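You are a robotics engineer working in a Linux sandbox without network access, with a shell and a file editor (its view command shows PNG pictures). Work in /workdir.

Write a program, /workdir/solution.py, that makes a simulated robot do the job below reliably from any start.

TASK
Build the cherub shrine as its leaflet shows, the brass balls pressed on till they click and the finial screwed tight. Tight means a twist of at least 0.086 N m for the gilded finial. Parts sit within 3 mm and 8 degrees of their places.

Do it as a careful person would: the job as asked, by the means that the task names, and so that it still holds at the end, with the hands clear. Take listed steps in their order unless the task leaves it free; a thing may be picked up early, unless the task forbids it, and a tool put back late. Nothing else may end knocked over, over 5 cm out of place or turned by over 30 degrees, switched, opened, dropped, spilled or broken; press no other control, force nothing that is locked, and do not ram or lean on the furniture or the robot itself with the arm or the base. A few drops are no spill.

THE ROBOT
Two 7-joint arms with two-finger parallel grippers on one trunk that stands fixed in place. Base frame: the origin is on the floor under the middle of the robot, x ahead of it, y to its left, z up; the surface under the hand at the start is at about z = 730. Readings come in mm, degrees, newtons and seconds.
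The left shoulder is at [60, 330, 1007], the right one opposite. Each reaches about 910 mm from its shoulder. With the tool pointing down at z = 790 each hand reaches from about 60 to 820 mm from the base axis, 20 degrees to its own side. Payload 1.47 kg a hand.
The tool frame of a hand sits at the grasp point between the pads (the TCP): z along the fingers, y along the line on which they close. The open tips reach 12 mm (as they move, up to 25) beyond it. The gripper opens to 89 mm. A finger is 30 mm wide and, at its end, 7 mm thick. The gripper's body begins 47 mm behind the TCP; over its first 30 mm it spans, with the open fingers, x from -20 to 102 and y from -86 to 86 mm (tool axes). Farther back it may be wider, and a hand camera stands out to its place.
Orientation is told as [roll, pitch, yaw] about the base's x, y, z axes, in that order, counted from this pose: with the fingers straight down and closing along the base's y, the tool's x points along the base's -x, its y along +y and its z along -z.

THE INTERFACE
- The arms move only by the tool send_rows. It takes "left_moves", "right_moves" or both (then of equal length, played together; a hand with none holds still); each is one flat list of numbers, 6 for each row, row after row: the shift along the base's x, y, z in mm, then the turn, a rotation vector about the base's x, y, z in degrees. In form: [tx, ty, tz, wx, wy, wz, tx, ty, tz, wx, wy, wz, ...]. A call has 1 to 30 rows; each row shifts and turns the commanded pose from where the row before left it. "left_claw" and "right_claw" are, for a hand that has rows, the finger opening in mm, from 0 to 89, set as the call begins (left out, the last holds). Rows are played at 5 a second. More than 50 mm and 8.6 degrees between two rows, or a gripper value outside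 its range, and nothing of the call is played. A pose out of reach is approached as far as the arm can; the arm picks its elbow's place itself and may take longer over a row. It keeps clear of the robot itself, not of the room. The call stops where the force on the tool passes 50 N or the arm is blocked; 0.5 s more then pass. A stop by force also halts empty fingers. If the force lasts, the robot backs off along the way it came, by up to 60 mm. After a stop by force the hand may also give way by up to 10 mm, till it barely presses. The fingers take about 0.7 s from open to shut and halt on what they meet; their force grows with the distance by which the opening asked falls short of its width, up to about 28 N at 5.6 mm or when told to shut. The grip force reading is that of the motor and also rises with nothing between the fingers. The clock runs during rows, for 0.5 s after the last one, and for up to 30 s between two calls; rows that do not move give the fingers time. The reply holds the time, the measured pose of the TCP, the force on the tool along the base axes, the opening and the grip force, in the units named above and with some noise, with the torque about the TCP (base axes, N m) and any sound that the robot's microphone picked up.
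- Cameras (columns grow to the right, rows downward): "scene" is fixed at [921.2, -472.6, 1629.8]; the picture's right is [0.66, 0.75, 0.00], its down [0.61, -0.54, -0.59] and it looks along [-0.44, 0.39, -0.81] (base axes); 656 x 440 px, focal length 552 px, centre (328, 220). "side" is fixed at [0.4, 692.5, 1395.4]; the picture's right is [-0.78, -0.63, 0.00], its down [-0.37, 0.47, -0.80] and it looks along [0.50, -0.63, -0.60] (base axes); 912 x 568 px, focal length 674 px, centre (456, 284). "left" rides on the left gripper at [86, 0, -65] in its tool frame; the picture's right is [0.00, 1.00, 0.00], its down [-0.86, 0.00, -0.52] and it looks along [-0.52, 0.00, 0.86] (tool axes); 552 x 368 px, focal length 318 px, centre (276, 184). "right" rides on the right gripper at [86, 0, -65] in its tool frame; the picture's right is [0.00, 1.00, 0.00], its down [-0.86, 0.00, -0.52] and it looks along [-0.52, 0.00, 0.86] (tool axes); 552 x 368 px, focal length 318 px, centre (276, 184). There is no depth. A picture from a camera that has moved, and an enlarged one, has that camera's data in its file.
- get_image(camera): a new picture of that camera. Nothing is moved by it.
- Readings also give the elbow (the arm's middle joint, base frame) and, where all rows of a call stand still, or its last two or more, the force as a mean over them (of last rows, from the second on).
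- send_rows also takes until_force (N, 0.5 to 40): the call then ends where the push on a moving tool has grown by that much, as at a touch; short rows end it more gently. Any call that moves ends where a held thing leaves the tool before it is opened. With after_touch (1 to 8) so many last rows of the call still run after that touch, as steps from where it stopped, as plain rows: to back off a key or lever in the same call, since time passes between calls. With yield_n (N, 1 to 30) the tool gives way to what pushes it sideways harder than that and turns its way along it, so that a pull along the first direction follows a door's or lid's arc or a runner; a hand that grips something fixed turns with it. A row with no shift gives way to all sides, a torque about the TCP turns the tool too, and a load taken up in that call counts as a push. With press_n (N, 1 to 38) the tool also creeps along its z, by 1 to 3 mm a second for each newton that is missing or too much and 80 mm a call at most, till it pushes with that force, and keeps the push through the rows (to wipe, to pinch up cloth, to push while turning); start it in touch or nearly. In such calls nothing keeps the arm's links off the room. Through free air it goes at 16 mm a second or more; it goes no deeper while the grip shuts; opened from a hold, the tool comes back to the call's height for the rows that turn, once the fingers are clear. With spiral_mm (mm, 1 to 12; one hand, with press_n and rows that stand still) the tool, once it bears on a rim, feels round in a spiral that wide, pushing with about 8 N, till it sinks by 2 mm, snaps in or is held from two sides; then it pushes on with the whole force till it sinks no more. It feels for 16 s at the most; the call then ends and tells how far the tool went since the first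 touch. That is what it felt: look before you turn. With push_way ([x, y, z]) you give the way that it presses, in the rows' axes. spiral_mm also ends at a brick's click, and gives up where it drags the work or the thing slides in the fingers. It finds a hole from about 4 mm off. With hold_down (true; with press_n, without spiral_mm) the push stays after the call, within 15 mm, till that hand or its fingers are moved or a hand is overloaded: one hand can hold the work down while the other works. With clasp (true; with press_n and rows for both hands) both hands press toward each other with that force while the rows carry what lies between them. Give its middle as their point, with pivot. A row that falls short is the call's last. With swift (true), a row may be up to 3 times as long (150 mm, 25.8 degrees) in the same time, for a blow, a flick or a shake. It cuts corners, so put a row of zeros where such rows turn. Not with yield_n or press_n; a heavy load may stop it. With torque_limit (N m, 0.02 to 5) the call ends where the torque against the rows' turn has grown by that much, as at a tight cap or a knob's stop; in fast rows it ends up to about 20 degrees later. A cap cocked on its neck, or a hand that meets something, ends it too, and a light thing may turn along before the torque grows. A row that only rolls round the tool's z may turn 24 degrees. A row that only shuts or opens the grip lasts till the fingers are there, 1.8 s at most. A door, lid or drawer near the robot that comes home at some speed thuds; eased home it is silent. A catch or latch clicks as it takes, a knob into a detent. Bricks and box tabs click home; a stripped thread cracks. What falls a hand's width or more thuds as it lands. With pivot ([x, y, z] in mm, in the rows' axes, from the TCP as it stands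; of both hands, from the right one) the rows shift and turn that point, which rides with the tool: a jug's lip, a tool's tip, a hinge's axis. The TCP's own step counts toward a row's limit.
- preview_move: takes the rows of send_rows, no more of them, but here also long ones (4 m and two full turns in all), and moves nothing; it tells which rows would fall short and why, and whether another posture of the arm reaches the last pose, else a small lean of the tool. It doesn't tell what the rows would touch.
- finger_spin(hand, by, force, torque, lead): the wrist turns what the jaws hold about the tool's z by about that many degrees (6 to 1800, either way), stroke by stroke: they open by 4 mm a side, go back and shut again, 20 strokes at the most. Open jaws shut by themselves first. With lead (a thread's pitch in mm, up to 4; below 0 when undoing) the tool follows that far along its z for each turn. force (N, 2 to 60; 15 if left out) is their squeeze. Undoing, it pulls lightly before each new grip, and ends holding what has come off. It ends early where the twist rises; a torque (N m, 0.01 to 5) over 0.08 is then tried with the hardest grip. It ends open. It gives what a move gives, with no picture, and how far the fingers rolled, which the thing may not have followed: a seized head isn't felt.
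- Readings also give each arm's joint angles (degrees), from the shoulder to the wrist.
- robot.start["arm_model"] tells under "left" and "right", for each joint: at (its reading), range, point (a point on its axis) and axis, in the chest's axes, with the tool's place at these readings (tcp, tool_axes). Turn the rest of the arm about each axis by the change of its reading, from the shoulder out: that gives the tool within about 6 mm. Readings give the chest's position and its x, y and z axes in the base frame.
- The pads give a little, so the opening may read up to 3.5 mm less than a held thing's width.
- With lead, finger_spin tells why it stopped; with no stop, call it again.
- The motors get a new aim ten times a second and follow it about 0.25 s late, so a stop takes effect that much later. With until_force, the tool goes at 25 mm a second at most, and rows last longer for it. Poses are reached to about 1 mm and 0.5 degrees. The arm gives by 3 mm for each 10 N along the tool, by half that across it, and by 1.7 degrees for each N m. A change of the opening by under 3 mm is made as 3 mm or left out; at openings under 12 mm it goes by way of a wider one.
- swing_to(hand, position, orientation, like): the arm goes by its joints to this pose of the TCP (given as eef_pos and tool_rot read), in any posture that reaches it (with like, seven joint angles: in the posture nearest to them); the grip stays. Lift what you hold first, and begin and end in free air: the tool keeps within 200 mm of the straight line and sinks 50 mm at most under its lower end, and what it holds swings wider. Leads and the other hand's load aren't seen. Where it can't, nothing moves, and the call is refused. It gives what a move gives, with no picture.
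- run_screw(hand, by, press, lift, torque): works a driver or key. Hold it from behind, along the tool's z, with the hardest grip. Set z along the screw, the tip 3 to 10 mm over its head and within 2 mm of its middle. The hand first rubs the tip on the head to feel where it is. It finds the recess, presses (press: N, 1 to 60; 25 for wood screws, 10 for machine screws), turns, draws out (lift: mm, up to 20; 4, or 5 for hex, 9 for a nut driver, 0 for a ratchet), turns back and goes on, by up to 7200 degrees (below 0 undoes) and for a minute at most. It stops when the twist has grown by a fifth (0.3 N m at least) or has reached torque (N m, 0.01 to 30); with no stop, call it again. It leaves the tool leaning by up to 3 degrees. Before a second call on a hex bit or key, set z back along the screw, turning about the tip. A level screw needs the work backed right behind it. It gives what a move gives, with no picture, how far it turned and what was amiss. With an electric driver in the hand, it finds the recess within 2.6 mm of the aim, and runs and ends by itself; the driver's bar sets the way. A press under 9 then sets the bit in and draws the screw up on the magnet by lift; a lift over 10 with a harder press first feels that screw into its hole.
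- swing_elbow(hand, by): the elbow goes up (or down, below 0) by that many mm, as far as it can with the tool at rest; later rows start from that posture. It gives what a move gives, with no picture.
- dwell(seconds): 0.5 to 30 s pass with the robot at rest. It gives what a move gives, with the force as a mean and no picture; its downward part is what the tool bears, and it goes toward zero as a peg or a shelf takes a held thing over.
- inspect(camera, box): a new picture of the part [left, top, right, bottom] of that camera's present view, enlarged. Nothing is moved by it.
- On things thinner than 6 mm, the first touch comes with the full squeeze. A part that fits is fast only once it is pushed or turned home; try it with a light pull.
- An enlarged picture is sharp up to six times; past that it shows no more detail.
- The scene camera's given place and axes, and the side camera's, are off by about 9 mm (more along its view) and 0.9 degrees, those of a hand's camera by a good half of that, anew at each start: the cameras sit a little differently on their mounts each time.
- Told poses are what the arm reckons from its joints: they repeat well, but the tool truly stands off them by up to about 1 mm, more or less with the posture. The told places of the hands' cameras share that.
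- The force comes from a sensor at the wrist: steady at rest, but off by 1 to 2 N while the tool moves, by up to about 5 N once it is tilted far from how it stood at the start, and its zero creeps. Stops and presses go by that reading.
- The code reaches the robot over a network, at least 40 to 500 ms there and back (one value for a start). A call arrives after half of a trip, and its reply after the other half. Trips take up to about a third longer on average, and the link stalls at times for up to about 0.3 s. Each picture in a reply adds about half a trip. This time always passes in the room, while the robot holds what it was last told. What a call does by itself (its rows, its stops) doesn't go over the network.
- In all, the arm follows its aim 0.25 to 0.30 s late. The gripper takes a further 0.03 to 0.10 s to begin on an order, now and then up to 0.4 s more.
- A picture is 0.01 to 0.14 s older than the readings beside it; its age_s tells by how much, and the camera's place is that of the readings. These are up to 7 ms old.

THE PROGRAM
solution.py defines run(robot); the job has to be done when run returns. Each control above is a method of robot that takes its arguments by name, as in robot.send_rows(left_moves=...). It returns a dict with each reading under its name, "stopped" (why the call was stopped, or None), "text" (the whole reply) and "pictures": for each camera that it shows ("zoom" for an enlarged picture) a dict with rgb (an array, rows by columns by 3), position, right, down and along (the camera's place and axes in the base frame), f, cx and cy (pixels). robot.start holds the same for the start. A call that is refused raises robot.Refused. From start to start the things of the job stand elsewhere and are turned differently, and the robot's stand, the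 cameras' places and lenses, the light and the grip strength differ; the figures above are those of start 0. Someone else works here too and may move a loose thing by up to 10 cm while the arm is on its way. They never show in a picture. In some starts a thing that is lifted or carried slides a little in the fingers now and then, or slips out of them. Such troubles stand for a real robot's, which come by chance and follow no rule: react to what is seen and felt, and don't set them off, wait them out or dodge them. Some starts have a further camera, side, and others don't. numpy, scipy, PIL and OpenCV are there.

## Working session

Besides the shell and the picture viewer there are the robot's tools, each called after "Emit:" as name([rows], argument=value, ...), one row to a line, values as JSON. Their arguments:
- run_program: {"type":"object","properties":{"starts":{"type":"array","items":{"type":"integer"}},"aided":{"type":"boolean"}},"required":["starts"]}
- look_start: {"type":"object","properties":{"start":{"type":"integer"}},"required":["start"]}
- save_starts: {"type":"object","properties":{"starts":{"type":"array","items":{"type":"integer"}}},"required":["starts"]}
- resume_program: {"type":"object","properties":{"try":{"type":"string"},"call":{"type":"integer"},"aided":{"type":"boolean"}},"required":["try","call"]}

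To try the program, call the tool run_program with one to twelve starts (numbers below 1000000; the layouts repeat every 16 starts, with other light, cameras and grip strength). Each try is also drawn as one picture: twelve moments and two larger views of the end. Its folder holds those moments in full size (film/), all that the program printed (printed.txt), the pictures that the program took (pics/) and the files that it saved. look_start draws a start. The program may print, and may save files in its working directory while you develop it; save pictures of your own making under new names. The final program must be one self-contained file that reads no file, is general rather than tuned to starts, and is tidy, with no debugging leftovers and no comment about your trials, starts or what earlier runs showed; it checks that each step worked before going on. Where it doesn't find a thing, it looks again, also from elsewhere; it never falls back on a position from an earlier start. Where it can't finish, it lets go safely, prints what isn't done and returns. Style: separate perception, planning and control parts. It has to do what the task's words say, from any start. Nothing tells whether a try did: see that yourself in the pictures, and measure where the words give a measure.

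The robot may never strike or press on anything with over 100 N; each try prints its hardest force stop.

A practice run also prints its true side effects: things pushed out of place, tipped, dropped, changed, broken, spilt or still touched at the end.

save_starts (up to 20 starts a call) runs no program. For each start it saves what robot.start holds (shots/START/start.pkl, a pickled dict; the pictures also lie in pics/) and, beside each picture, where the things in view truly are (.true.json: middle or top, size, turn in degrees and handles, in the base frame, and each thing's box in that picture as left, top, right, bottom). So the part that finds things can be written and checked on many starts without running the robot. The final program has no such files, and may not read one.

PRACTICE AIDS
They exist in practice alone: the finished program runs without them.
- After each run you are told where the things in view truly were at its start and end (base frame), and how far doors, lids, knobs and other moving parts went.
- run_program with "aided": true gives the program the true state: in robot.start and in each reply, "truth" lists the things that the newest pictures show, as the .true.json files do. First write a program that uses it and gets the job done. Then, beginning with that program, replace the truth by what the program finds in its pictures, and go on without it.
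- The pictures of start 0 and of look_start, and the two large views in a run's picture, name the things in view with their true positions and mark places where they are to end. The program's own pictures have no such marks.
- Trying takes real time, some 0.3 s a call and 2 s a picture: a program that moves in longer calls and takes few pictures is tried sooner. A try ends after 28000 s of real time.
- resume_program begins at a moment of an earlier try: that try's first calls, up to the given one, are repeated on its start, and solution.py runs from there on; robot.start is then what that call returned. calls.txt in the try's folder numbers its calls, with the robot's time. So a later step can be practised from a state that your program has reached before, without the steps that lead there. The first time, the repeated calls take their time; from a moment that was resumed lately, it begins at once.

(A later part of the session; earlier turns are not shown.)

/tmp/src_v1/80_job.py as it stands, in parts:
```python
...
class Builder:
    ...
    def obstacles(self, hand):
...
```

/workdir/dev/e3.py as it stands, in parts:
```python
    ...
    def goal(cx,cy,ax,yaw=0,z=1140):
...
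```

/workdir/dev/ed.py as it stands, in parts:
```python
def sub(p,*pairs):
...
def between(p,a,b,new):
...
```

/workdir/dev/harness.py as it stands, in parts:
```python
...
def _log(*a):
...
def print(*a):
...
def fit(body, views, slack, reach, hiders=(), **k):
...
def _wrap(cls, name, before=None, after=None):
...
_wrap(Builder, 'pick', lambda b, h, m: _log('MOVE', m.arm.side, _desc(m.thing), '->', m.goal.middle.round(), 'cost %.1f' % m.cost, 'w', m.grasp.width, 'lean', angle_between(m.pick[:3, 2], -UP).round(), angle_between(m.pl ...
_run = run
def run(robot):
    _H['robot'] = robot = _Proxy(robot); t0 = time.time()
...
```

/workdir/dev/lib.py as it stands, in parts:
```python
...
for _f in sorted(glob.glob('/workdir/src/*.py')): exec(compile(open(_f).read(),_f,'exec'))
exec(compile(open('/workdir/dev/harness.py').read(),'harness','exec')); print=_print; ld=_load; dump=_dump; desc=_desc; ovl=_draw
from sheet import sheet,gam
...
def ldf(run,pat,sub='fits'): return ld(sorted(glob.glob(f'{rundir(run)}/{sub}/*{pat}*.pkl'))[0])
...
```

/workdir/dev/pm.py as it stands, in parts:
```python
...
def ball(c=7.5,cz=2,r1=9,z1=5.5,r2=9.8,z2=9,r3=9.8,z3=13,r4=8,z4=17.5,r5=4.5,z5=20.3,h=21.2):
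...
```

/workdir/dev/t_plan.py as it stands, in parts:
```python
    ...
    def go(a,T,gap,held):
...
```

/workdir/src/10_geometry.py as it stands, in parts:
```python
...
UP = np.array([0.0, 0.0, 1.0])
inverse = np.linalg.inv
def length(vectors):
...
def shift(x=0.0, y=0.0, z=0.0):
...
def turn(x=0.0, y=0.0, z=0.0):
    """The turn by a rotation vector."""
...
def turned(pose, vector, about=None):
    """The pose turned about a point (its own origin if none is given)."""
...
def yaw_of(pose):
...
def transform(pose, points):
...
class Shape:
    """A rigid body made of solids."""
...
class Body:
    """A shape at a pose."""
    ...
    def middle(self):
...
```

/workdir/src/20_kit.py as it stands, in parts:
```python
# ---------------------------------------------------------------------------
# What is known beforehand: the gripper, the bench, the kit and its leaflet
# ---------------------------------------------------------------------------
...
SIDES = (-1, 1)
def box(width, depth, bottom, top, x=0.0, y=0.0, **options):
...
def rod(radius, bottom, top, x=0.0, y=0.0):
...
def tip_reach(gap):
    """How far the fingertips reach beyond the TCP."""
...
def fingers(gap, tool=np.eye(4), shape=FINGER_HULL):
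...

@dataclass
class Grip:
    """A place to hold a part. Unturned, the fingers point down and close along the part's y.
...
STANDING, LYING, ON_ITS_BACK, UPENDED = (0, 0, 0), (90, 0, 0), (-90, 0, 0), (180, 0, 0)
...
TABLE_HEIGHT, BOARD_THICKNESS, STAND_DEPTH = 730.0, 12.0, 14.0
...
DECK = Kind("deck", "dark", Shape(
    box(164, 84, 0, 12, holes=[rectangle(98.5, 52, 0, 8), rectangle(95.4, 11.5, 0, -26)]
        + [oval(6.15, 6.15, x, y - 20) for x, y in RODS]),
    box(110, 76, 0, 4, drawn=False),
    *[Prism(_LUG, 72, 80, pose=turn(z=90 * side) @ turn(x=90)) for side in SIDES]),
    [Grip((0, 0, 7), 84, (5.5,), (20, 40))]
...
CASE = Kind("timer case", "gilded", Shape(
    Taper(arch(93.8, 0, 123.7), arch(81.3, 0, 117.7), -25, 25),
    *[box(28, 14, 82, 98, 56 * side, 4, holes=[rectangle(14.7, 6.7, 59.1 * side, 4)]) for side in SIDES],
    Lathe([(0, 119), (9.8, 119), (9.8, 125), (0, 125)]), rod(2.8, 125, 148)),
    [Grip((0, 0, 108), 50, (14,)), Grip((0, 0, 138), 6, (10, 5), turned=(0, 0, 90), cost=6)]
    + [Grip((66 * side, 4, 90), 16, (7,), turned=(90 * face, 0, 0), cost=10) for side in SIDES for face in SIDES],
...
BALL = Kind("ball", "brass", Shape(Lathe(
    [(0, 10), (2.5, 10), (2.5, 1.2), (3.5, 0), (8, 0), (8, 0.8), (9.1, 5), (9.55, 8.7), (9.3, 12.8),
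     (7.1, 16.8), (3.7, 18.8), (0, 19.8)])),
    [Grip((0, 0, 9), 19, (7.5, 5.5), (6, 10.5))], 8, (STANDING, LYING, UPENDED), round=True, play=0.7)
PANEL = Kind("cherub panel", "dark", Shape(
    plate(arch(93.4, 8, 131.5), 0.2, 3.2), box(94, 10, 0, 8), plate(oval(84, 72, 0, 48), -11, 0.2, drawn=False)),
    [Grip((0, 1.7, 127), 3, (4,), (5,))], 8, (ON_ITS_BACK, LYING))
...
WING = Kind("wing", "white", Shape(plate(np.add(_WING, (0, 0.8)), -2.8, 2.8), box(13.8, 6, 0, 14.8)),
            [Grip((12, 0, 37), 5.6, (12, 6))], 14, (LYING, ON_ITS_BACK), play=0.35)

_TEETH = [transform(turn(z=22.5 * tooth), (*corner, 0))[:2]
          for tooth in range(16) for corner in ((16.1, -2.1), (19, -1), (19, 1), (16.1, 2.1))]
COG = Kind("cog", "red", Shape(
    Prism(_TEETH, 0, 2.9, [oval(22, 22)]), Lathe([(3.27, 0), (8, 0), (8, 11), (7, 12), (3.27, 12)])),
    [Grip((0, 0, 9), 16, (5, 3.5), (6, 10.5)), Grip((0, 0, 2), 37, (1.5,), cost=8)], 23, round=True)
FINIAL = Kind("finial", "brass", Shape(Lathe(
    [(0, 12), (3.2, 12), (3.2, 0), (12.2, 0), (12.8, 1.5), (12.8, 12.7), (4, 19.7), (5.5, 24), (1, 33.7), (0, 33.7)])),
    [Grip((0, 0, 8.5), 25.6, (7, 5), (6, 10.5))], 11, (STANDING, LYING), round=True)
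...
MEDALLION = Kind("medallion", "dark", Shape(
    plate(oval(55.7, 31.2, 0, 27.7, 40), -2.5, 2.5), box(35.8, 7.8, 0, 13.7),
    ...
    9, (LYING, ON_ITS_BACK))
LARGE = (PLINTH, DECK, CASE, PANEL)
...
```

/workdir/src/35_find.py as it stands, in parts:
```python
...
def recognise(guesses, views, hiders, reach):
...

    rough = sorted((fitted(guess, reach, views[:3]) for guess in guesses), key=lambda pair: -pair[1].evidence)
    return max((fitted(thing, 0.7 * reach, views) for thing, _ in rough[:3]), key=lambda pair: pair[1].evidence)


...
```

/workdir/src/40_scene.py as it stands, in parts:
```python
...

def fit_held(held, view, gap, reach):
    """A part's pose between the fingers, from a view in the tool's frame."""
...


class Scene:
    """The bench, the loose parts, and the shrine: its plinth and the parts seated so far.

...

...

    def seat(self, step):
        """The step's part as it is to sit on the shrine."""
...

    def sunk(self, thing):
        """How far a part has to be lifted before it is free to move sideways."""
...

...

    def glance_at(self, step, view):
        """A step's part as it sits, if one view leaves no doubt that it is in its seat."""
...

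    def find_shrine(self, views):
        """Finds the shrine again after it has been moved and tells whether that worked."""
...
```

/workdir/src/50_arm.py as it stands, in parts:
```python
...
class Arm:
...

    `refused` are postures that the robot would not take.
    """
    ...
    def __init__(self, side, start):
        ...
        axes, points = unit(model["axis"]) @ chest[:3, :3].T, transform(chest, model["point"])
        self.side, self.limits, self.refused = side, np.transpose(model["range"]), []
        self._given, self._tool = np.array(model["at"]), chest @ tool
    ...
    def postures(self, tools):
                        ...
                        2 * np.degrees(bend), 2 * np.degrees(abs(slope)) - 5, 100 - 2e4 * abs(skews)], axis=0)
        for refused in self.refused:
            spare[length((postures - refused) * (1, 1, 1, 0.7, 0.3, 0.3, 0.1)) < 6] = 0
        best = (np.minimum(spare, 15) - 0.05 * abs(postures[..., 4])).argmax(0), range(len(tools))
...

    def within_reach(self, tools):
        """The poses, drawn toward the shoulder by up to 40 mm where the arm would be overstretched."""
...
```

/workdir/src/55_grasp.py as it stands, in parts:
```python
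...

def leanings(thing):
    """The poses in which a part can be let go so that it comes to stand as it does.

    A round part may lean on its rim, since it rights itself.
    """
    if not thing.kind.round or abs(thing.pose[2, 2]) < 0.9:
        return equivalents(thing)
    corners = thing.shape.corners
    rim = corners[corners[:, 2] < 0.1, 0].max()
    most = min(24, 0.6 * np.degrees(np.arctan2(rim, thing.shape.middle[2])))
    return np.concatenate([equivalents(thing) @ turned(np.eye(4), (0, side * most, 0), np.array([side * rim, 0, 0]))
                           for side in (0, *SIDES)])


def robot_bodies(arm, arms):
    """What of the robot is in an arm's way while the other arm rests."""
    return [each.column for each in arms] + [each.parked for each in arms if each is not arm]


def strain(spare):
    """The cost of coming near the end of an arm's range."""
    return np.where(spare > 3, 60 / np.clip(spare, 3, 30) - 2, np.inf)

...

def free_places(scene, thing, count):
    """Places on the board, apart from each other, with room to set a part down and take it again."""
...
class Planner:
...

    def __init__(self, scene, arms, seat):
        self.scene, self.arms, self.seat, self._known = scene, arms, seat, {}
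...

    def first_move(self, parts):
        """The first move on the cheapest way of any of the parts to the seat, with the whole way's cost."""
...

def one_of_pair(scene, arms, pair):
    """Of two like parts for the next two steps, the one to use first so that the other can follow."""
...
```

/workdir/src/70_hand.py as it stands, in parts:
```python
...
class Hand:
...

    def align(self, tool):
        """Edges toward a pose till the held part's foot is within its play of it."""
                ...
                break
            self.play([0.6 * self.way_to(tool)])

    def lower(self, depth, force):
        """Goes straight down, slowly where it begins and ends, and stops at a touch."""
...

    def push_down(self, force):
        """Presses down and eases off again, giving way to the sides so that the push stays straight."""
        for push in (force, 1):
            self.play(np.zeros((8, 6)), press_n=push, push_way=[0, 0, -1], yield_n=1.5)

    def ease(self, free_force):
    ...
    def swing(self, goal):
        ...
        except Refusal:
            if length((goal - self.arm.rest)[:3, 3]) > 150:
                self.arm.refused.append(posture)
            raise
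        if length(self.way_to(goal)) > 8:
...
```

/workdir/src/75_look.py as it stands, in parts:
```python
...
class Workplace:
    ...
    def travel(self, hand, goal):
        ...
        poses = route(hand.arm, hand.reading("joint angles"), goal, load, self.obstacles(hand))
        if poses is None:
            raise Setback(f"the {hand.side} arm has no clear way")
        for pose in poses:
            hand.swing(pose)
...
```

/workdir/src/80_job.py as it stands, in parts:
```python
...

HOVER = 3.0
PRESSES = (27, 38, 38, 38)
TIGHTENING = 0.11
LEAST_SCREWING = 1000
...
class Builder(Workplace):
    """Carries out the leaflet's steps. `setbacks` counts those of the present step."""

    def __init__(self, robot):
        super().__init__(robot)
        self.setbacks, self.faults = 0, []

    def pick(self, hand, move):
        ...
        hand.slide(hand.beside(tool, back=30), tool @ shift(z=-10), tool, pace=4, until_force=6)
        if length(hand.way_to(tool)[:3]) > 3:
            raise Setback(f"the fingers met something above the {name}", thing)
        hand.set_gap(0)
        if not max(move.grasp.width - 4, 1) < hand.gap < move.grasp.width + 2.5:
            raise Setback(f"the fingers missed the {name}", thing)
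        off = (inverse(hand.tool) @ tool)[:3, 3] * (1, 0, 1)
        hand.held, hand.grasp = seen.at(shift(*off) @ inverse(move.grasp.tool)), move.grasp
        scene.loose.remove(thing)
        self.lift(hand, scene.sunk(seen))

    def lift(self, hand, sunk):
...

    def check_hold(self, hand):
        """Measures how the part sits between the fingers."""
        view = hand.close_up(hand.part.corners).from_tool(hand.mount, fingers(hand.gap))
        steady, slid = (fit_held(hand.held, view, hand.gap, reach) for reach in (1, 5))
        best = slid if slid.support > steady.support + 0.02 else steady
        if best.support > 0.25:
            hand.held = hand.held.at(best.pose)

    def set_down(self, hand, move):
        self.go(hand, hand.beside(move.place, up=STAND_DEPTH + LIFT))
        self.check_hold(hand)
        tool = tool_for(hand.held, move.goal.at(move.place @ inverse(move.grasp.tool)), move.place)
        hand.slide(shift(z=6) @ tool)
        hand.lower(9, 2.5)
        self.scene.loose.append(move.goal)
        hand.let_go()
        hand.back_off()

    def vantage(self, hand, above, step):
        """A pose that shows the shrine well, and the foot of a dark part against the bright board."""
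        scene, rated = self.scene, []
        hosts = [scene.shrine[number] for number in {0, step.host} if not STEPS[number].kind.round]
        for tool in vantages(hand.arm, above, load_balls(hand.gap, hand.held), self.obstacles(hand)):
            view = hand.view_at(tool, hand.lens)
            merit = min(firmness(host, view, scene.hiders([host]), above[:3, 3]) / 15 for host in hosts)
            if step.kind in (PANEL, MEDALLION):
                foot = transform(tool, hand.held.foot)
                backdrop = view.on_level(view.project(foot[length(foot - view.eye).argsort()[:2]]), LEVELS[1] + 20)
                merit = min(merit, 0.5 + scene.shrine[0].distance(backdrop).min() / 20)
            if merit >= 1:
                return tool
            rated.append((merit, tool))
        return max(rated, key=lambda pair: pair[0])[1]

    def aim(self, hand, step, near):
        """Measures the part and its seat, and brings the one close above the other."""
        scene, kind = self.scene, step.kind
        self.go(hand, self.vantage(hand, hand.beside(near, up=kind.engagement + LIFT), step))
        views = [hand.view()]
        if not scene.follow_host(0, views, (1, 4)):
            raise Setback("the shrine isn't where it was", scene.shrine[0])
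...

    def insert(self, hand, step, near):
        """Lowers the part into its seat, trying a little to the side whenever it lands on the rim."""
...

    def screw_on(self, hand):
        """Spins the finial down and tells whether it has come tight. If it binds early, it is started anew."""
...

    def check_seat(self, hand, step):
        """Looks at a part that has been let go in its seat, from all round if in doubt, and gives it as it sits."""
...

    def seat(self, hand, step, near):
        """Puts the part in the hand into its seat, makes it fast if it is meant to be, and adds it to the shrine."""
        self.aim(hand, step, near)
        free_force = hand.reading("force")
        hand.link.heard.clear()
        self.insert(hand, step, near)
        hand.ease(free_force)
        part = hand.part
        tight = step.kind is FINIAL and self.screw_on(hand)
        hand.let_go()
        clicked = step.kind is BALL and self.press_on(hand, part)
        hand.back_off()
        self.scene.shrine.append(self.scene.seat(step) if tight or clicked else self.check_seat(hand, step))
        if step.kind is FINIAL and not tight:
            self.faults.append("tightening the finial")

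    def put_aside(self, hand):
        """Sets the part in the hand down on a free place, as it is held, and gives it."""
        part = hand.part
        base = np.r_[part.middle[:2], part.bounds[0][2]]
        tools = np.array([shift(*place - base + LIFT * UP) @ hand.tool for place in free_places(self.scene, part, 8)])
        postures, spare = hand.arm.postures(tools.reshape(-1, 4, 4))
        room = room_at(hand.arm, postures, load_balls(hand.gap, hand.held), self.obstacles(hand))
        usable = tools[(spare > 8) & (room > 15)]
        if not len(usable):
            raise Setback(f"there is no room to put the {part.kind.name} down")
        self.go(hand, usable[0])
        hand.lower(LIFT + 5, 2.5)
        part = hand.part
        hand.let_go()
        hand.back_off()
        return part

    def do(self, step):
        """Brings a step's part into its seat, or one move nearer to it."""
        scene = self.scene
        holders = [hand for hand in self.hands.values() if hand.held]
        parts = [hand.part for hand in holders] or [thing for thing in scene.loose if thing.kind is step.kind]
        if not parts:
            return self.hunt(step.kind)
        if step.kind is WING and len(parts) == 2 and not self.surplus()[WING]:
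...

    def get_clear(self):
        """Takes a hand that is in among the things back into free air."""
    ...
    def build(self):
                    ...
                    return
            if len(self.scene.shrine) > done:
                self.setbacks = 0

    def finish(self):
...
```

Emit:
resume_program(try="018_start5", call=266)

```text
start 5: the program ran to its end; ended at 461 s after 34 calls; force stops 0; side effects: shrine leg1 is still touched; picture: runs/020_start5/film.png
truly, at the start (base frame, mm): black plinth middle [606.0, 28.0, 777.0], turned -10.0 degrees; turned leg middle [703.0, 243.0, 757.0], turned -168.0 degrees; turned leg middle [696.0, 197.0, 757.0], turned -44.0 degrees; turned leg middle [450.0, 99.0, 757.0], turned 73.0 degrees; turned leg middle [397.0, 408.0, 757.0], turned 30.0 degrees; black deck middle [513.0, 308.0, 757.0], turned -15.0 degrees; gilded timer case middle [591.0, 540.0, 755.0], turned -174.0 degrees; cherub panel middle [667.0, -250.0, 807.0], turned -90.0 degrees; resin wing middle [660.0, -122.0, 775.0], turned -90.0 degrees; candle cup middle [418.0, -37.0, 753.0], turned 135.0 degrees; little candle middle [558.0, -82.0, 766.0], turned 56.0 degrees; resin wing middle [590.0, -122.0, 775.0], turned -90.0 degrees; candle cup middle [426.0, 35.0, 753.0], turned -63.0 degrees; little candle middle [602.0, -293.0, 766.0], turned 7.0 degrees; halo cog middle [377.0, 177.0, 748.0], turned 85.0 degrees; oval medallion middle [590.0, -240.0, 764.0], turned -90.0 degrees
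truly, at the end (base frame, mm): black plinth middle [606.0, 29.0, 777.0], turned -10.0 degrees; turned leg middle [547.0, 90.0, 777.0], turned -153.0 degrees; turned leg middle [534.0, 29.0, 827.0], turned -103.0 degrees; turned leg middle [684.0, 65.0, 777.0], turned 88.0 degrees; turned leg middle [397.0, 408.0, 757.0], turned 30.0 degrees; black deck middle [513.0, 308.0, 757.0], turned -15.0 degrees; gilded timer case middle [591.0, 540.0, 755.0], turned -174.0 degrees; cherub panel middle [667.0, -250.0, 807.0], turned -90.0 degrees; resin wing middle [660.0, -122.0, 775.0], turned -90.0 degrees; candle cup middle [418.0, -37.0, 753.0], turned 135.0 degrees; little candle middle [558.0, -82.0, 766.0], turned 56.0 degrees; resin wing middle [590.0, -122.0, 775.0], turned -90.0 degrees; candle cup middle [426.0, 35.0, 753.0], turned -63.0 degrees; little candle middle [602.0, -293.0, 766.0], turned 7.0 degrees; halo cog middle [377.0, 177.0, 748.0], turned 85.0 degrees; oval medallion middle [590.0, -240.0, 764.0], turned -90.0 degrees
4 (1.2, 0) 5 [ -1.09   0.12 -48.71] [ -0.69  -0.58 -45.51   0.01   0.27   0.3 ] [ 0.3 -0.3  0.3]
10 (-1.2, 0) 5 [  0.31  -0.18 -48.71] [  0.01  -0.08 -43.41  -0.13   0.02  -0.  ] [0.7 0.6 1. ]
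14 (0, 1.3) 5 [ -0.19  -0.88 -45.41] [ -0.09  -1.38 -39.31  -0.11  -0.08  -0.  ] [ 0.7 -0.3  0.5]
20 (0, -1.3) 8 [ -0.39   1.02 -50.71] [ -0.89   1.12 -50.71   0.38   0.05  -0.1 ] [0.7 0.1 6.6]
26 (1.6, 0) 8 [ -1.89   0.42 -50.71] [ -2.09   0.72 -50.71  -0.11  -0.08  -0.1 ] [ 1.4 -0.3  5.2]
32 (-1.6, 0) 8 [  1.91   0.62 -50.71] [  1.71   0.72 -50.71   0.11   0.29  -0.1 ] [0.5 0.2 7.3]
calls 34 robot s 461.0 real 98 cpu 1
```

```bash
cd /workdir; for r in 018_start3 018_start4 018_start5 018_start10 010_start1 010_start8; do echo $r; python3 dev/lg.py $r -g 'MOVE .* (ball|finial|cog)|pick_(ball|cog|finial)|>> Step [6-9]' -w 90 | sed 's/ moved.*//' | tr '\n' '|' | sed 's/MOVE/\n/g; s/FIT [0-9]*_[0-9]*_pick_//g'; echo; done
```

```text
018_start3

 left ball [400, -149, 752] up1 s0.84 -> [624 121 814] cost 0 w 19 lean 0 0.0| ball sup 0.68 ext 54| ball sup 0.33 ext 132|
 left ball [444, -65, 752] up1 s0.86 -> [625 -19 814] cost 0 w 19 lean 0 0.0| ball sup 0.74 ext 54| ball sup 0.27 ext 128|
 left ball [620, -73, 751] up1 s0.86 -> [563 119 814] cost 5.5 w 19 lean 7 7.0| ball sup 0.67 ext 57| ball sup 0.32 ext 141|
 right ball [545, -367, 740] up0.1 s0.73 -> [505 291 752] cost 38.1 w 19 lean 4 59.0| ball sup 0.69 ext 76| ball sup 0.34 ext 105|>> Step 9: the ball slipped out of the fingers.|
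 left ball [501, -101, 751] up-0.1 s0.55 -> [409 -93 752] cost 64.8 w 19 lean 6 0.0| ball sup 0.68 ext 68| ball sup 0.28 ext 116|
 left ball [409, -93, 752] up0 s0.55 -> [409 27 752] cost 38.4 w 19 lean 8 59.0| ball sup 0.11 ext 106|>> Step 9: the ball isn't where it was.|
 right ball [407, -87, 751] up0 s0.56 -> [409 -93 752] cost 49 w 19 lean 62 6.0| ball sup 0.84 ext 67| ball sup 0.35 ext 113|
 left ball [409, -93, 752] up1 s0.56 -> [565 -19 814] cost 0 w 19 lean 0 0.0| ball sup 0.72 ext 52| ball sup 0.24 ext 124|
018_start4

 right ball [685, -369, 751] up1 s0.83 -> [698 -54 813] cost 0.3 w 19 lean 0 0.0| ball sup 0.77 ext 70| ball sup 0.28 ext 131|
 right ball [662, -140, 751] up1 s0.79 -> [562 -83 813] cost 3.2 w 19 lean 0 0.0| ball sup 0.82 ext 56| ball sup 0.32 ext 132|
 right ball [786, -120, 751] up1 s0.84 -> [687 4 813] cost 8.1 w 19 lean 8 7.0| ball sup 0.78 ext 57| ball sup 0.28 ext 134|
 left ball [781, 6, 751] up1 s0.83 -> [509 180 752] cost 34.5 w 19 lean 23 23.0| ball sup 0.88 ext 59| ball sup 0.50 ext 180|
 left ball [509, 180, 752] up1 s0.83 -> [552 -23 813] cost 0 w 19 lean 0 0.0| ball sup 0.85 ext 52| ball sup 0.29 ext 126|
 left cog [790, 90, 748] up1 s0.33 -> [625 -47 925] cost 8.8 w 16 lean 15 15.0| cog sup 0.66 ext 335| cog sup 0.28 ext 460|
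018_start5

 right ball [630, -169, 752] up1 s0.85 -> [547 88 814] cost 0 w 19 lean 0 0.0| ball sup 0.78 ext 54| ball sup 0.26 ext 131|
 right ball [546, -362, 740] up1 s0.81 -> [684 64 814] cost 6.4 w 19 lean 7 8.0| ball sup 0.79 ext 75| ball sup 0.37 ext 129|
 right ball [626, -355, 740] up1 s0.79 -> [534 28 814] cost 0 w 19 lean 0 0.0| ball sup 0.79 ext 75| ball sup 0.30 ext 130|
 right ball [520, -364, 740] up0 s0.80 -> [ 410 -142 752] cost 38.5 w 19 lean 6 59.0| ball sup 0.79 ext 101| ball sup 0.38 ext 69|
 left ball [410, -142, 752] up1 s0.80 -> [672 4 814] cost 0.2 w 19 lean 0 0.0| ball sup 0.79 ext 51| ball sup 0.32 ext 130|
018_start10

 right ball [342, -13, 752] up1 s0.86 -> [525 75 814] cost 0 w 19 lean 0 0.0| ball sup 0.75 ext 76| ball sup 0.27 ext 129|
 left ball [364, -195, 752] up1 s0.82 -> [528 -66 814] cost 0 w 19 lean 0 0.0| ball sup 0.77 ext 72| ball sup 0.29 ext 130|
 left ball [349, -151, 752] up1 s0.81 -> [464 73 814] cost 0 w 19 lean 0 0.0| ball sup 0.75 ext 72| ball sup 0.31 ext 128|
 right ball [645, -379, 739] up1 s0.76 -> [469 -67 814] cost 6.1 w 19 lean 8 7.0| ball sup 0.63 ext 72| ball sup 0.33 ext 118|
010_start1

 left ball [348, -34, 751] up1 s0.86 -> [576 122 813] cost 0 w 19 lean 0 0.0| ball sup 0.75 ext 55| ball sup 0.26 ext 132|
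 left ball [364, -239, 751] up1 s0.86 -> [574 -18 813] cost 0 w 19 lean 0 0.0| ball sup 0.80 ext 53| ball sup 0.29 ext 132|
 left ball [337, 46, 751] up1 s0.83 -> [517 122 813] cost 0 w 19 lean 0 0.0| ball sup 0.80 ext 55| ball sup 0.32 ext 137|
 right ball [417, -364, 739] up1 s0.84 -> [515 -18 813] cost 0.1 w 19 lean 0 0.0| ball sup 0.75 ext 72| ball sup 0.34 ext 135|
 left cog [631, 162, 748] up1 s0.37 -> [555 51 925] cost 0 w 16 lean 0 0.0| cog sup 0.65 ext 417| cog sup 0.24 ext 451|
 left finial [522, 177, 755] up0 s0.47 -> [475 297 755] cost 65 w 25.6 lean 7 8.0| finial sup 0.49 ext 164| finial sup 0.09 ext 151|
 right finial [475, 297, 755] up0 s0.47 -> [366 -75 759] cost 38 w 25.6 lean 23 46.0| finial sup 0.58 ext 176| finial sup 0.11 ext 139|
 left finial [366, -75, 759] up1 s0.47 -> [556 51 948] cost 0 w 25.6 lean 0 0.0| finial sup 0.52 ext 150| finial sup 0.16 ext 152|
010_start8

 right ball [495, -313, 739] up1 s0.81 -> [520 170 813] cost 0 w 19 lean 0 0.0| ball sup 0.79 ext 76| ball sup 0.29 ext 132|
 left ball [319, -122, 751] up1 s0.83 -> [521 31 813] cost 0 w 19 lean 0 0.0| ball sup 0.68 ext 74| ball sup 0.33 ext 133|
 left ball [591, -3, 751] up1 s0.78 -> [462 171 813] cost 0 w 19 lean 0 0.0| ball sup 0.69 ext 75| ball sup 0.32 ext 128|
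 right ball [323, 90, 751] up1 s0.82 -> [463 30 813] cost 0 w 19 lean 0 0.0| ball sup 0.79 ext 76| ball sup 0.27 ext 129|
 left cog [508, 236, 748] up1 s0.40 -> [501 101 925] cost 12 w 16 lean 15 15.0| cog sup 0.66 ext 428| cog sup 0.23 ext 457|
 right finial [278, 236, 755] up0 s0.50 -> [312 55 758] cost 38.1 w 25.6 lean 23 46.0|
 right finial [278, 236, 755] up0 s0.50 -> [312 55 758] cost 38.1 w 25.6 lean 23 46.0|
 right finial [278, 236, 755] up0 s0.50 -> [312 55 758] cost 38.1 w 25.6 lean 23 46.0|
 right finial [278, 236, 755] up0 s0.50 -> [312 55 758] cost 38.1 w 25.6 lean 23 46.0|
 right finial [278, 236, 755] up0 s0.50 -> [312 55 758] cost 38.1 w 25.6 lean 23 46.0|
 right finial [278, 236, 755] up0 s0.50 -> [312 55 758] cost 38.1 w 25.6 lean 23 46.0|
 right finial [278, 236, 755] up0 s0.50 -> [312 55 758] cost 38.1 w 25.6 lean 23 46.0|
 right finial [278, 236, 755] up0 s0.50 -> [312 55 758] cost 38.1 w 25.6 lean 23 46.0|
 right finial [278, 236, 755] up0 s0.50 -> [312 55 758] cost 38.1 w 25.6 lean 23 46.0|
 right finial [278, 236, 755] up0 s0.50 -> [312 55 758] cost 38.1 w 25.6 lean 23 46.0|
 right finial [278, 236, 755] up0 s0.50 -> [312 55 758] cost 38.1 w 25.6 lean 23 46.0|
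```

```bash
cd /workdir; python3 dev/lg.py 018_start3 133 141 -w 420; cd dev; cat > /tmp/x.py <<'E'
from lib import *
b,step=ldf('018_start3','0140_recover','ck')
h=[h for h in b.hands.values() if h.side=='right'][0]
print(h.reading('joint angles'),h.arm.postures(h.tool[None]))
print(h.arm.balls(h.reading('joint angles')[None])[0].round())
E
python3 - < /tmp/x.py; cat t_plan.py t_rest.py
```

```text
 TRUE turned leg [565 121 777] 109 0 13
 FIT 0133_027_glance_at_leg sup 0.76 ext 187 moved [-0.1 0.2 0 0 0 0.07]
CK 133 do leg
MOVE right leg [345, 110, 741] up0 s0.52 -> [565 -20 778] cost 26.8 w 21 lean 60 30.0
134 t183/259 l swing_to -> [284.8 425.2 1129.8] [0 -0.1 179.9] F[0 0.3 -0.1] g31.7
135 t185/261 r swing_to -> [384.4 -268.9 999.8] [24.6 -33.1 -115.7] F[0 0.3 0.4] g32.0
136 t187/262 r swing_to -> [269.6 112.2 794.4] [-0.5 -59.8 -0.8] F[-0.3 0.2 0.1] g32.0
 FIT 0138_028_pick_leg sup 0.69 ext 198 moved [ 1.29 0.08 -0.27 -0.16 -0.63 -0.36]
 FIT 0138_029_pick_leg sup 0.69 ext 203 moved [-0.62 0.03 -0.1 0.01 -0.69 -0.1 ]
139 t189/265 r rows {moves: 2x[18.7 0.1 -10.6 0 -0.7 -0.2]} -> [269.8 111.9 794.4] [0 -59.6 -1.2] F[0.2 0.3 0] g32 right hand out of reach, approached as far as the arm can: row 1 (row 1: the arm would meet the robot's body; short by 11 mm and 0 degrees)
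140 t190/265 r rows {until_force: 6 moves: 20x[62.1 -1 -35.3 0 -0.7 -0.2]} -> [271.2 112 794.2] [0 -59.6 -1.2] F[0.1 0.1 0.1] g32 right hand out of reach, approached as far as the arm can: row 1 (row 1: the arm would meet the robot's body; short by 3 mm and 0 degrees)
>> Step 4: the fingers met something above the leg.
CK 140 recover
141 t192/268 r swing_to -> [325.4 76.1 984.4] [-0.2 30.9 -120.2] F[0 0 -0.1] g32.0
[ 84.1  27.3   1.7 125.3 -77.9  62.6 -31.3] (array([[ 85.75,  27.27,   0.  , 125.33, -77.43,  61.94, -31.35]]), array([55.67]))
[[  65. -284. 1096.   85.]
 [  70. -239. 1185.   85.]
 [  77. -150. 1243.   95.]
 [  83.  -65. 1231.   65.]
 [  86.  -16. 1153.   65.]
 [  88.   21. 1082.   70.]
 [ 102.  110.  993.   52.]
 [ 101.   83. 1046.   52.]
 [  79.   42.  957.   52.]
 [  78.   15. 1010.   52.]
 [  59.  116.  919.   55.]
 [  89.  116.  901.   55.]]
from lib import *
for s in map(int,sys.argv[1:]):
    sc=ld(f'/workdir/dev/sc{s}.pkl'); st=load(s)['start']; arms=[Arm(x,st) for x in('left','right')]; t0=time.time(); out=[]
    q={a:a.postures(a.rest[None])[0][0] for a in arms}
    for k,n in sc.surplus().items():
        for t in sorted([t for t in sc.loose if t.kind is k],key=lambda t:t.support)[:max(n,0)]: sc.loose.remove(t)
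    def go(a,T,gap,held):
        T=a.within_reach(T[None])[0]; A=(a,q[a],T,load_balls(gap,held),sc.bodies()+robot_bodies(a,arms)); r=route(*A); r is None and dump(A,f'/tmp/route{s}_{len(sc.shrine)}.pkl'); q[a]=a.postures(T[None])[0][0]
        return 'X' if r is None else str(len(r))
    while len(sc.shrine)<len(STEPS):
        step=STEPS[len(sc.shrine)]; seat=sc.seat(step); parts=[t for t in sc.loose if t.kind is step.kind]; nm=step.kind.name.split()[-1][:4]
        if not parts: out.append(nm+':none'); sc.shrine.append(seat); continue
        if step.kind is WING and len(parts)==2: parts=[one_of_pair(sc,arms,parts)]
        m=Planner(sc,arms,seat).first_move(parts)
        if np.isinf(m.cost): out.append(f'{nm}:INF({desc(m.thing)})'); sc.loose.remove(m.thing); sc.shrine.append(seat); continue
        a=m.arm; o=[x for x in arms if x is not a][0]; r=go(o,o.rest,40,None).replace('1','')
        r+='/'+go(a,m.pick@shift(z=-STANDOFF),m.grasp.opening,None); sc.loose.remove(m.thing); q[a]=a.postures(a.within_reach((shift(z=LIFT+14)@m.pick)[None]))[0][0]
        r+=go(a,shift(z=LIFT+(seat.kind.engagement if m.goal is seat else 14))@m.place,m.grasp.width,m.thing.at(inverse(m.pick)@m.thing.pose)); q[a]=a.postures(a.within_reach((m.place@shift(z=-STANDOFF))[None]))[0][0]
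        (sc.shrine if m.goal is seat else sc.loose).append(m.goal)
        if m.cost>float(os.environ.get('C',30)) or 'X' in r: out.append(f"{nm}{'' if m.goal is seat else '*'}:{a.side[0]}{m.cost:.0f} w{m.grasp.width:.0f} {angle_between(m.pick[:3,2],-UP):.0f}>{angle_between(m.place[:3,2],-UP):.0f} {r}")
    print(s,'%.0fs'%(time.time()-t0),' | '.join(out),flush=True)
from lib import *
s=17
st=load(s)['start']; arms=[Arm(x,st) for x in('left','right')]
for k in map(int,sys.argv[1:] or (1,5,6,10,11,12,14,15,16,18,20)):
    sc=ld(f'/workdir/dev/sc{s}.pkl'); sc.loose=[]
    while len(sc.shrine)<k: sc.shrine.append(sc.seat(STEPS[len(sc.shrine)]))
    kind=STEPS[k].kind
    for rest in kind.rests:
        out=[]
        for yaw in (0,100,200):
            t=Thing(kind.shape,shift(480,280,742)@turn(z=yaw)@resting(kind,rest),kind); sc.loose=[t]
            m=Planner(sc,arms,sc.seat(STEPS[k])).first_move([t]); out.append('%.0f'%m.cost)
        print(kind.name,rest,out,flush=True)
```

```bash
cd /workdir/dev; cat > /tmp/x.py <<'E'
from ed import *
# --- perception
sub('src/35_find.py','''    rough = sorted((fitted(guess''','''    guesses = [*guesses, *[guess.at(guess.pose @ turn(z=TOOTH / 2)) for guess in guesses if guess.kind is COG]]
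    rough = sorted((fitted(guess''')
sub('src/20_kit.py','_TEETH = [transform(turn(z=22.5 * tooth)','TOOTH = 22.5\n_TEETH = [transform(turn(z=TOOTH * tooth)',
 '''@dataclass
class Grip:''','''TRUNK = Body(Shape(rod(85, 700, 1600, -30), box(290, 900, 600, 745, 10)), np.eye(4))


@dataclass
class Grip:''','the gripper, the bench','the robot, the bench')
between('src/40_scene.py','def fit_held','class Scene','''def fit_held(held, view, gap, reach, inward=0.06):
    """A part's pose between the fingers, from a view in the tool's frame.

    It may have slid by about `reach` across the fingers and by about `inward` along them.
    """
    pads = (tip_reach(gap) - 5) * UP
    lean = 2.5 if held.kind is CASE or held.kind is DECK and gap < 40 else 0.3
    return fit(held, [view], [reach, 0.3, inward, lean, reach, lean], reach, pivot=pads, count=400)


''')
between('src/40_scene.py','    def seat(self, step)','    def sunk','''    def seat(self, step, like=None):
        """The step's part as it is to sit on the shrine; a round one is turned `like` a given part."""
        host = step.host if step.host < len(self.shrine) else 0
        pose = self.shrine[host].pose @ inverse(STEPS[host].seat) @ step.seat
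        if like and step.kind.round:
            pose = pose @ turn(z=yaw_of(like.pose) - yaw_of(pose))
        return Thing(step.kind.shape, pose, step.kind)

''')
between('src/40_scene.py','    def glance_at','    def find_shrine','''    def glance_at(self, seat, view):
        """A part as it sits, if one view leaves no doubt that it is in its seat."""
        result = fit(seat, [view], [1, 1, 0, 0, 0, 1], 1.5, self.hiders())
        part = seat.at(result.pose)
        return part if result.support > 0.45 and length(part.middle - seat.middle) < 2 else None

    def examine(self, seat, views):
        """A part as views from several sides show it, in its seat or stuck above it."""
        hiders, engagement = self.hiders(), seat.kind.engagement
        fits = [fit(seat.at(shift(z=share * engagement) @ seat.pose), views, [reach] * 6, reach, hiders)
                for share, reach in ((0, 1.5), (0, 4), (0.5, 4), (1, 4))]
        best = max(fits, key=lambda result: result.support + 0.04 * (result is fits[0]))
        return replace(seat, pose=best.pose, support=best.support)

''')
# --- planning
sub('src/50_arm.py','`refused` are postures that the robot would not take.','`shunned` are postures that the robot would not take or that led to trouble.',
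 'self.side, self.limits, self.refused =','self.side, self.limits, self.shunned =',
 '''        for refused in self.refused:
            spare[length((postures - refused)''','''        for shunned in self.shunned:
            spare[length((postures - shunned)''',
 '''    def within_reach(''','''    def shun(self, tool):
        if length((tool - self.rest)[:3, 3]) > 150:
            self.shunned.append(self.postures(tool[None])[0][0])

    def within_reach(''')
between('src/55_grasp.py','def leanings','def strain','''def leanings(thing):
    """The poses in which a part can be let go so that it comes to rest as it does.

    A round part may lean on its rim, since it rights itself.
    """
    if not thing.kind.round:
        return equivalents(thing)
    corners, most = thing.shape.corners, 24
    if abs(thing.pose[2, 2]) > 0.9:
        rim = corners[corners[:, 2] < 0.1, 0].max()
        most = min(most, 0.6 * np.degrees(np.arctan2(rim, thing.shape.middle[2])))
    under = np.r_[thing.middle[:2], thing.corners[:, 2].min()]
    poses = [turned(pose, side * most * pose[:3, 1], under) for side in (0, *SIDES) for pose in equivalents(thing)]
    return np.array([shift(z=under[2] - transform(pose, corners)[:, 2].min()) @ pose for pose in poses])


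def robot_bodies(arm, arms):
    """What of the robot is in an arm's way while the other arm rests."""
    return [TRUNK] + [each.column for each in arms] + [each.parked for each in arms if each is not arm]


''')
between('src/55_grasp.py','    def first_move','def one_of_pair','''    def move_aside(self, part):
        """The cheapest move that leaves a part on a free place."""
        goals = [goal for rest in {STANDING, *part.kind.rests} - {UPENDED} for goal in self.stopovers(part, rest)]
        return min((self.move(part, part, goal) for goal in goals), key=lambda move: move.cost, default=NO_MOVE)

    def first_move(self, parts):
        """The first move on the cheapest way of any of the parts to the seat, with the whole way's cost."""
        remaining = {self.seat: 0.0}

        def onward(part, start):
            moves = [self.move(part, start, goal) for goal, cost in remaining.items() if np.isfinite(cost)]
            moves = [replace(move, cost=move.cost + remaining[move.goal]) for move in moves]
            return min(moves, key=lambda move: move.cost)

        lying = LYING if self.seat.kind.round or parts[0].pose[2, 1] > 0 else ON_ITS_BACK
        for hops, rest in enumerate((STANDING, lying, None), 1):
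            best = min((onward(part, part) for part in parts), key=lambda move: move.cost)
            if best.cost < hops * (REGRASP_COST + 8) or rest not in self.seat.kind.rests:
                return best
            remaining.update({stopover: REGRASP_COST + onward(best.thing, stopover).cost
                              for stopover in self.stopovers(best.thing, rest)})


''')
sub('src/55_grasp.py','''def free_places(''','''NO_MOVE = Move(np.inf, *[None] * 6)


def free_places(''')
# --- control
sub('src/70_hand.py','''    def align(self, tool):''','''    def must_be_at(self, tool, lost=None):
        if length(self.way_to(tool)[:3]) > 3:
            self.arm.shun(tool)
            raise Setback(f"the {self.side} hand was held up", lost)

    def align(self, tool):''',
'''            self.play([0.6 * self.way_to(tool)])
''','''            self.play([0.6 * self.way_to(tool)])
        self.must_be_at(tool)
''',
'''    def push_down(self, force):
        """Presses down and eases off again, giving way to the sides so that the push stays straight."""
        for push in (force, 1):
            self.play(np.zeros((8, 6)), press_n=push, push_way=[0, 0, -1], yield_n=1.5)
''','''    def push_down(self, force, rows=8, give=1.5):
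        """Presses down, giving way to the sides so that the push stays straight."""
        self.play(np.zeros((rows, 6)), press_n=force, push_way=[0, 0, -1], yield_n=give)
''','''            if length((goal - self.arm.rest)[:3, 3]) > 150:
                self.arm.refused.append(posture)
''','''            self.arm.shun(goal)
''')
sub('src/80_job.py','''    """Carries out the leaflet's steps. `setbacks` counts those of the present step."""''',
'''    """Carries out the leaflet's steps.

    `setbacks` counts those of the present step, and `unchecked` is its part while that has been
    let go in its seat but hasn't been seen to sit there.
    """''','self.setbacks, self.faults = 0, []','self.setbacks, self.unchecked, self.faults = 0, None, []',
'''        if length(hand.way_to(tool)[:3]) > 3:
            raise Setback(f"the fingers met something above the {name}", thing)
''','''        hand.must_be_at(tool, thing)
''','''            raise Setback(f"the fingers missed the {name}", thing)
        off = (inverse(hand.tool) @ tool)[:3, 3] * (1, 0, 1)
        hand.held, hand.grasp = seen.at(shift(*off) @ inverse(move.grasp.tool)), move.grasp
''','''            raise Setback(f"the fingers missed the {name}", thing)
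        pose = shift(*(inverse(hand.tool) @ tool)[:3, 3] * (1, 0, 1)) @ inverse(move.grasp.tool)
        if thing.kind is COG:
            pose = pose @ turn(z=yaw_of(inverse(tool @ pose) @ seen.pose))
        hand.held, hand.grasp = seen.at(pose), move.grasp
''')
between('src/80_job.py','    def check_hold','    def aim','''    def check_hold(self, hand):
        """Measures how the part sits between the fingers. A slide along them is hard to see and needs more proof."""
        held, gap = hand.held, hand.gap
        view = hand.close_up(hand.part.corners).from_tool(hand.mount, fingers(gap))
        steady, across = (fit_held(held, view, gap, reach) for reach in (1, 5))
        along = fit_held(held.at(fit_held(held, view, gap, 4, 4).pose), view, gap, 1.5, 4)
        proofs = (0, 0.02, 0.04 if self.setbacks % 2 else 0.25)
        best, _ = max(zip((steady, across, along), proofs), key=lambda pair: pair[0].support - pair[1])
        if best.support > 0.25:
            hand.held = held.at(best.pose)

    def set_down(self, hand, move):
        self.go(hand, hand.beside(move.place, up=STAND_DEPTH + LIFT))
        self.check_hold(hand)
        above = shift(z=6) @ tool_for(hand.held, move.goal.at(move.place @ inverse(move.grasp.tool)), move.place)
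        hand.slide(above)
        hand.must_be_at(above)
        hand.lower(9, 2.5)
        self.scene.loose.append(move.goal)
        hand.let_go()
        hand.back_off()

    def vantage(self, hand, above, step):
        """A pose that shows the shrine well, and the foot of a dark part against the bright board."""
        scene, rated = self.scene, []
        hosts = [scene.shrine[number] for number in {0, step.host} if not STEPS[number].kind.round]
        for tool in vantages(hand.arm, above, load_balls(hand.gap, hand.held), self.obstacles(hand)):
            view = hand.view_at(tool, hand.lens)
            merit = 1
            if step.kind in (CASE, PANEL, MEDALLION):
                foot = np.unique(transform(tool, hand.held.foot), axis=0)
                foot = foot[length(foot - view.eye).argsort()[:2]]
                foot = np.linspace(*foot, 5)
                backdrop = np.linspace(foot, view.on_level(view.project(foot), LEVELS[1]), 15).reshape(-1, 3)
                merit = 0.5 + distance_to([scene.leaflet, *scene.shrine], backdrop).min() / 20
            merit = min(merit, *[firmness(host, view, scene.hiders([host]), above[:3, 3]) / 15 for host in hosts])
            if merit >= 1:
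                return tool
            rated.append((merit, tool))
        return max(rated, key=lambda pair: pair[0])[1]

''')
between('src/80_job.py','    def insert','    def screw_on','''    def peck(self, hand, home):
        """Lowers the part till it touches, lets a chamfer guide it, and gives its height over its seat."""
        kind = hand.held.kind

        def height():
            return -hand.way_to(home)[2]

        hand.lower(height() + 1.5, 7 if kind.round else 3)
        if kind.round and (landing := height()) > ENTERED[kind]:
            hand.push_down(5, rows=5, give=1)
            if ENTERED[kind] < height() < landing - 1.5:
                hand.lower(height() + 1.5, 7)
        return height()

    def insert(self, hand, step, near):
        """Lowers the part into its seat, trying further and further aside whenever it lands on the rim."""
        kind = step.kind
        home = tool_for(hand.held, self.scene.seat(step), near)
        eye, foot = (hand.tool @ hand.mount)[:3, 3], hand.part.foot
        sight = foot[length(foot - eye).argmin()] - eye
        # A foot far below the grip swings widely if the part has turned between the fingers.
        spread = np.cross(home[:3, 1], UP)[:2] * (1 + length(foot.mean(0) - hand.tool[:3, 3]) / 90), home[:2, 1]
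        correction, asides = np.zeros(2), 3 if kind in LARGE else 7
        for number in (0, 0, *(np.arange(asides) + asides * self.setbacks) % 21 + 1):
            aside = 0.45 * np.sqrt(number) * np.exp(2.4j * number)
            offset = correction + np.dot((aside.real, aside.imag), spread)
            hand.align(shift(*offset, kind.engagement + HOVER) @ home)
            height = self.peck(hand, home)
            if height < ENTERED[kind]:
                return
            # The camera can't tell distances well, so a miss in height is a miss along its line of sight.
            correction = np.clip(height - kind.engagement, -4 if kind.round else -1, 4) * sight[:2] / sight[2]
            hand.slide(shift(z=max(kind.engagement - height, 0) + HOVER + 1) @ hand.tool, pace=3)
        raise Setback(f"the {kind.name} doesn't go into its seat")

    def press_on(self, hand, ball):
        """Presses a ball down with the shut fingertips, harder each time, and tells whether it has clicked."""
        tool = hand.tool
        touching = shift(*ball.middle - transform(tool, (tip_reach(0) + 10) * UP)) @ tool
        hand.slide(tool @ shift(z=-20), shift(z=3) @ touching, pace=8)
        hand.set_gap(0)
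        for force in PRESSES:
            hand.push_down(force)
            hand.push_down(1)
            sounds = " ".join(hand.link.heard)
            if sounds.rfind("snap") > sounds.rfind("pop"):
                return True
        return False

''')
between('src/80_job.py','    def check_seat','    def get_clear','''    def seat(self, hand, step, near):
        """Puts the part in the hand into its seat and makes it fast if it is meant to be."""
        scene, kind = self.scene, step.kind
        self.aim(hand, step, near)
        free_force = hand.reading("force")
        hand.link.heard.clear()
        self.insert(hand, step, near)
        hand.ease(free_force)
        part = hand.part
        tight = kind is FINIAL and self.screw_on(hand)
        self.unchecked = part
        hand.let_go()
        clicked = kind is BALL and self.press_on(hand, part)
        hand.back_off()
        seat = scene.seat(step, part)
        if tight or clicked:
            self.accept(seat)
        elif kind not in (BALL, FINIAL) and (seen := scene.glance_at(seat, hand.close_up(seat.corners))):
            self.accept(seen)

    def check_seat(self, step):
        """Looks from all round at the part that has been let go in its seat."""
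        scene, kind, seat = self.scene, step.kind, self.scene.seat(step)
        views = self.look_round(seat.middle, 190 + 1.5 * seat.shape.radius)
        for host in sorted({0, step.host}):
            scene.follow_host(host, views, (1, 4))
        seat, self.unchecked = scene.seat(step, self.unchecked), None
        part = scene.examine(seat, views)
        if part.support < 0.3:
            raise Setback(f"the {kind.name} isn't in its seat", seat)
        if length(part.middle - seat.middle) > (1.8 if kind is BALL else 3.5) or part.angle_to(seat.pose) > 7:
            scene.loose.append(part)
            raise Setback(f"the {kind.name} hasn't gone home")
        if kind is FINIAL:
            self.faults.append("tightening the finial")
        self.accept(part)

    def accept(self, part):
        self.scene.shrine.append(part)
        self.setbacks, self.unchecked = 0, None

    def put_aside(self, hand):
        """Sets the part in the hand down on a free place and gives it."""
        planner, part = Planner(self.scene, list(self.hands)), hand.part
        planner.holding(hand.arm, part, hand.grasp)
        move = planner.move_aside(part)
        if np.isinf(move.cost):
            raise Setback(f"there is no room to put the {part.kind.name} down")
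        self.set_down(hand, move)
        return move.goal

    def do(self, step):
        """Brings a step's part into its seat, or one move nearer to it."""
        scene = self.scene
        holders = [hand for hand in self.hands.values() if hand.held]
        parts = [hand.part for hand in holders] or [thing for thing in scene.loose if thing.kind is step.kind]
        if self.unchecked:
            return self.check_seat(step)
        if not parts:
            return self.hunt(step.kind)
        if step.kind is WING and len(parts) == 2 and not self.surplus()[WING]:
            parts = [one_of_pair(scene, list(self.hands), parts)]
        planner = Planner(scene, list(self.hands), scene.seat(step))
        for hand in holders:
            planner.holding(hand.arm, parts[0], hand.grasp)
        move = planner.first_move(parts)
        if np.isinf(move.cost):
            for arm in self.hands:
                arm.shunned.clear()
            raise Setback(f"there is no way to bring the {step.kind.name} to its seat", None if holders else parts[0])
        hand = self.hands[move.arm]
        if not holders:
            self.pick(hand, move)
        if move.goal is planner.seat:
            return self.seat(hand, step, move.place)
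        return self.set_down(hand, move)

''')
sub('src/80_job.py','''            if len(self.scene.shrine) > done:
                self.setbacks = 0
''','','HOVER = 3.0\n','HOVER = 3.0\nENTERED = {step.kind: 0.35 * step.kind.engagement for step in STEPS} | {BALL: 4.5, FINIAL: 8.5}\n')
sub('src/55_grasp.py','def __init__(self, scene, arms, seat):','def __init__(self, scene, arms, seat=None):')
sub('src/75_look.py','''        if poses is None:
''','''        if poses is None:
            hand.arm.shun(goal)
''')
sub('dev/harness.py',"_run = run\n","_wrap(Builder, 'peck', None, lambda r, t, b, h, home: _log('>> peck', h.held.kind.name, 'IN' if r < ENTERED[h.held.kind] else 'rim', h.way_to(home).round(2)))\n_run = run\n")
E
python3 - < /tmp/x.py; cat t_stock.py; (python3 t_plan.py 16 17 18 19 20 21 22 23 > /tmp/p1.txt 2>&1 & python3 t_plan.py 24 25 26 27 28 29 30 31 > /tmp/p2.txt 2>&1; wait); cat /tmp/p1.txt /tmp/p2.txt
```

```text
from lib import *
SS=[int(a) for a in sys.argv[1:]] or range(16,32)
for s in SS:
    D,V=survey_data(s); t0=time.time()
    sc=find_bench([v for v in V if v.tag=='over'],[v for v in V if v.tag=='fing60'])
    sc.take_stock([v for v in V if v.tag[:2]=='sv'],sc.board.middle,800)
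    print(s,'%.0f'%(time.time()-t0),(inverse(sc.board.pose)@sc.leaflet.pose)[:3,3],'%.1f'%yaw_of(sc.leaflet.pose),{k.name:n for k,n in sc.surplus().items() if n})
    dump(sc,f'/workdir/dev/sc{s}.pkl')
16 66s leg*:r38 w21 8>62 /22 | ball*:r67 w19 6>0 /12 | ball*:r38 w19 8>59 /12 | pane:INF(cherub panel [608, -349, 808] up1.0 s0.65) | fini*:r38 w26 19>53 /22 | meda:r32 w56 37>38 /12
17 46s pane:INF(cherub panel [618, -250, 807] up1.0 s0.65) | fini*:l66 w26 16>15 /21 | fini*:r38 w26 23>46 /21 | cand:none
18 38s pane:INF(cherub panel [568, -400, 807] up1.0 s0.63) | fini*:l36 w26 38>31 /11
19 89s leg*:r37 w21 17>47 /21 | ball*:r37 w19 7>51 /12 | ball*:l78 w19 60>6 /12 | ball*:r38 w19 8>59 /12 | case*:l78 w16 7>0 /11 | case*:r42 w6 53>38 /22 | pane:INF(cherub panel [667, -249, 808] up1.0 s0.42) | wing:INF(wing [590, -120, 775] up1.0 s0.67) | fini*:l38 w26 15>53 /21 | cand:r36 w14 53>37 2/14 | cand:INF(candle [1030, -310, 737] up0.0 s0.40) | meda:none
20 44s leg*:l38 w21 15>55 /12 | ball*:r33 w19 22>23 /11 | pane:INF(cherub panel [768, -299, 808] up1.0 s0.63) | fini*:l38 w26 52>16 /11 | meda:r31 w56 30>30 /23
21 43s ball*:r38 w19 7>59 /12 | case:l36 w6 52>37 /22 | pane:INF(cherub panel [666, -250, 808] up1.0 s0.52) | fini*:l38 w26 14>53 /12
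22 35s leg:none | pane:INF(cherub panel [613, -348, 807] up1.0 s0.73) | fini*:r38 w26 24>46 /21 | meda:r32 w56 37>37 /22
23 48s pane:INF(cherub panel [568, -350, 807] up1.0 s0.66) | fini:none | cand*:r42 w14 36>53 2/13 | meda:l40 w56 45>45 /22
24 50s pane:INF(cherub panel [568, -199, 807] up1.0 s0.58) | cog:l14 w16 15>15 /2X | fini*:r38 w26 8>61 /22 | cup*:l42 w22 4>59 2/22
25 36s pane:INF(cherub panel [568, -200, 807] up1.0 s0.64) | fini:none
26 41s case:l32 w6 60>30 /12 | pane:INF(cherub panel [618, -299, 807] up1.0 s0.64) | fini*:l37 w26 33>31 /22
27 87s leg:r34 w21 53>37 /22 | leg*:r40 w21 16>55 /22 | leg*:l41 w21 31>40 2/12 | pane:INF(cherub panel [568, -200, 807] up1.0 s0.67) | fini*:r38 w26 26>46 /21
28 66s leg*:r38 w21 14>55 /22 | pane:INF(cherub panel [617, -199, 808] up1.0 s0.59) | fini*:l63 w26 1>0 /23 | fini*:l38 w26 23>46 /12 | cand*:r44 w14 37>53 2/12
29 68s leg*:r38 w21 14>55 /22 | ball*:l38 w19 4>59 /21 | pane:INF(cherub panel [618, -249, 807] up1.0 s0.61) | fini*:r38 w26 23>46 /22 | cup*:r40 w22 5>59 /13
30 38s pane:INF(cherub panel [618, -250, 807] up1.0 s0.54) | fini*:l38 w26 21>46 /22
31 36s pane:INF(cherub panel [667, -349, 807] up1.0 s0.68) | fini*:l36 w26 36>31 /11 | cand*:r42 w14 37>53 /23 | meda:r31 w56 37>37 /13
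```

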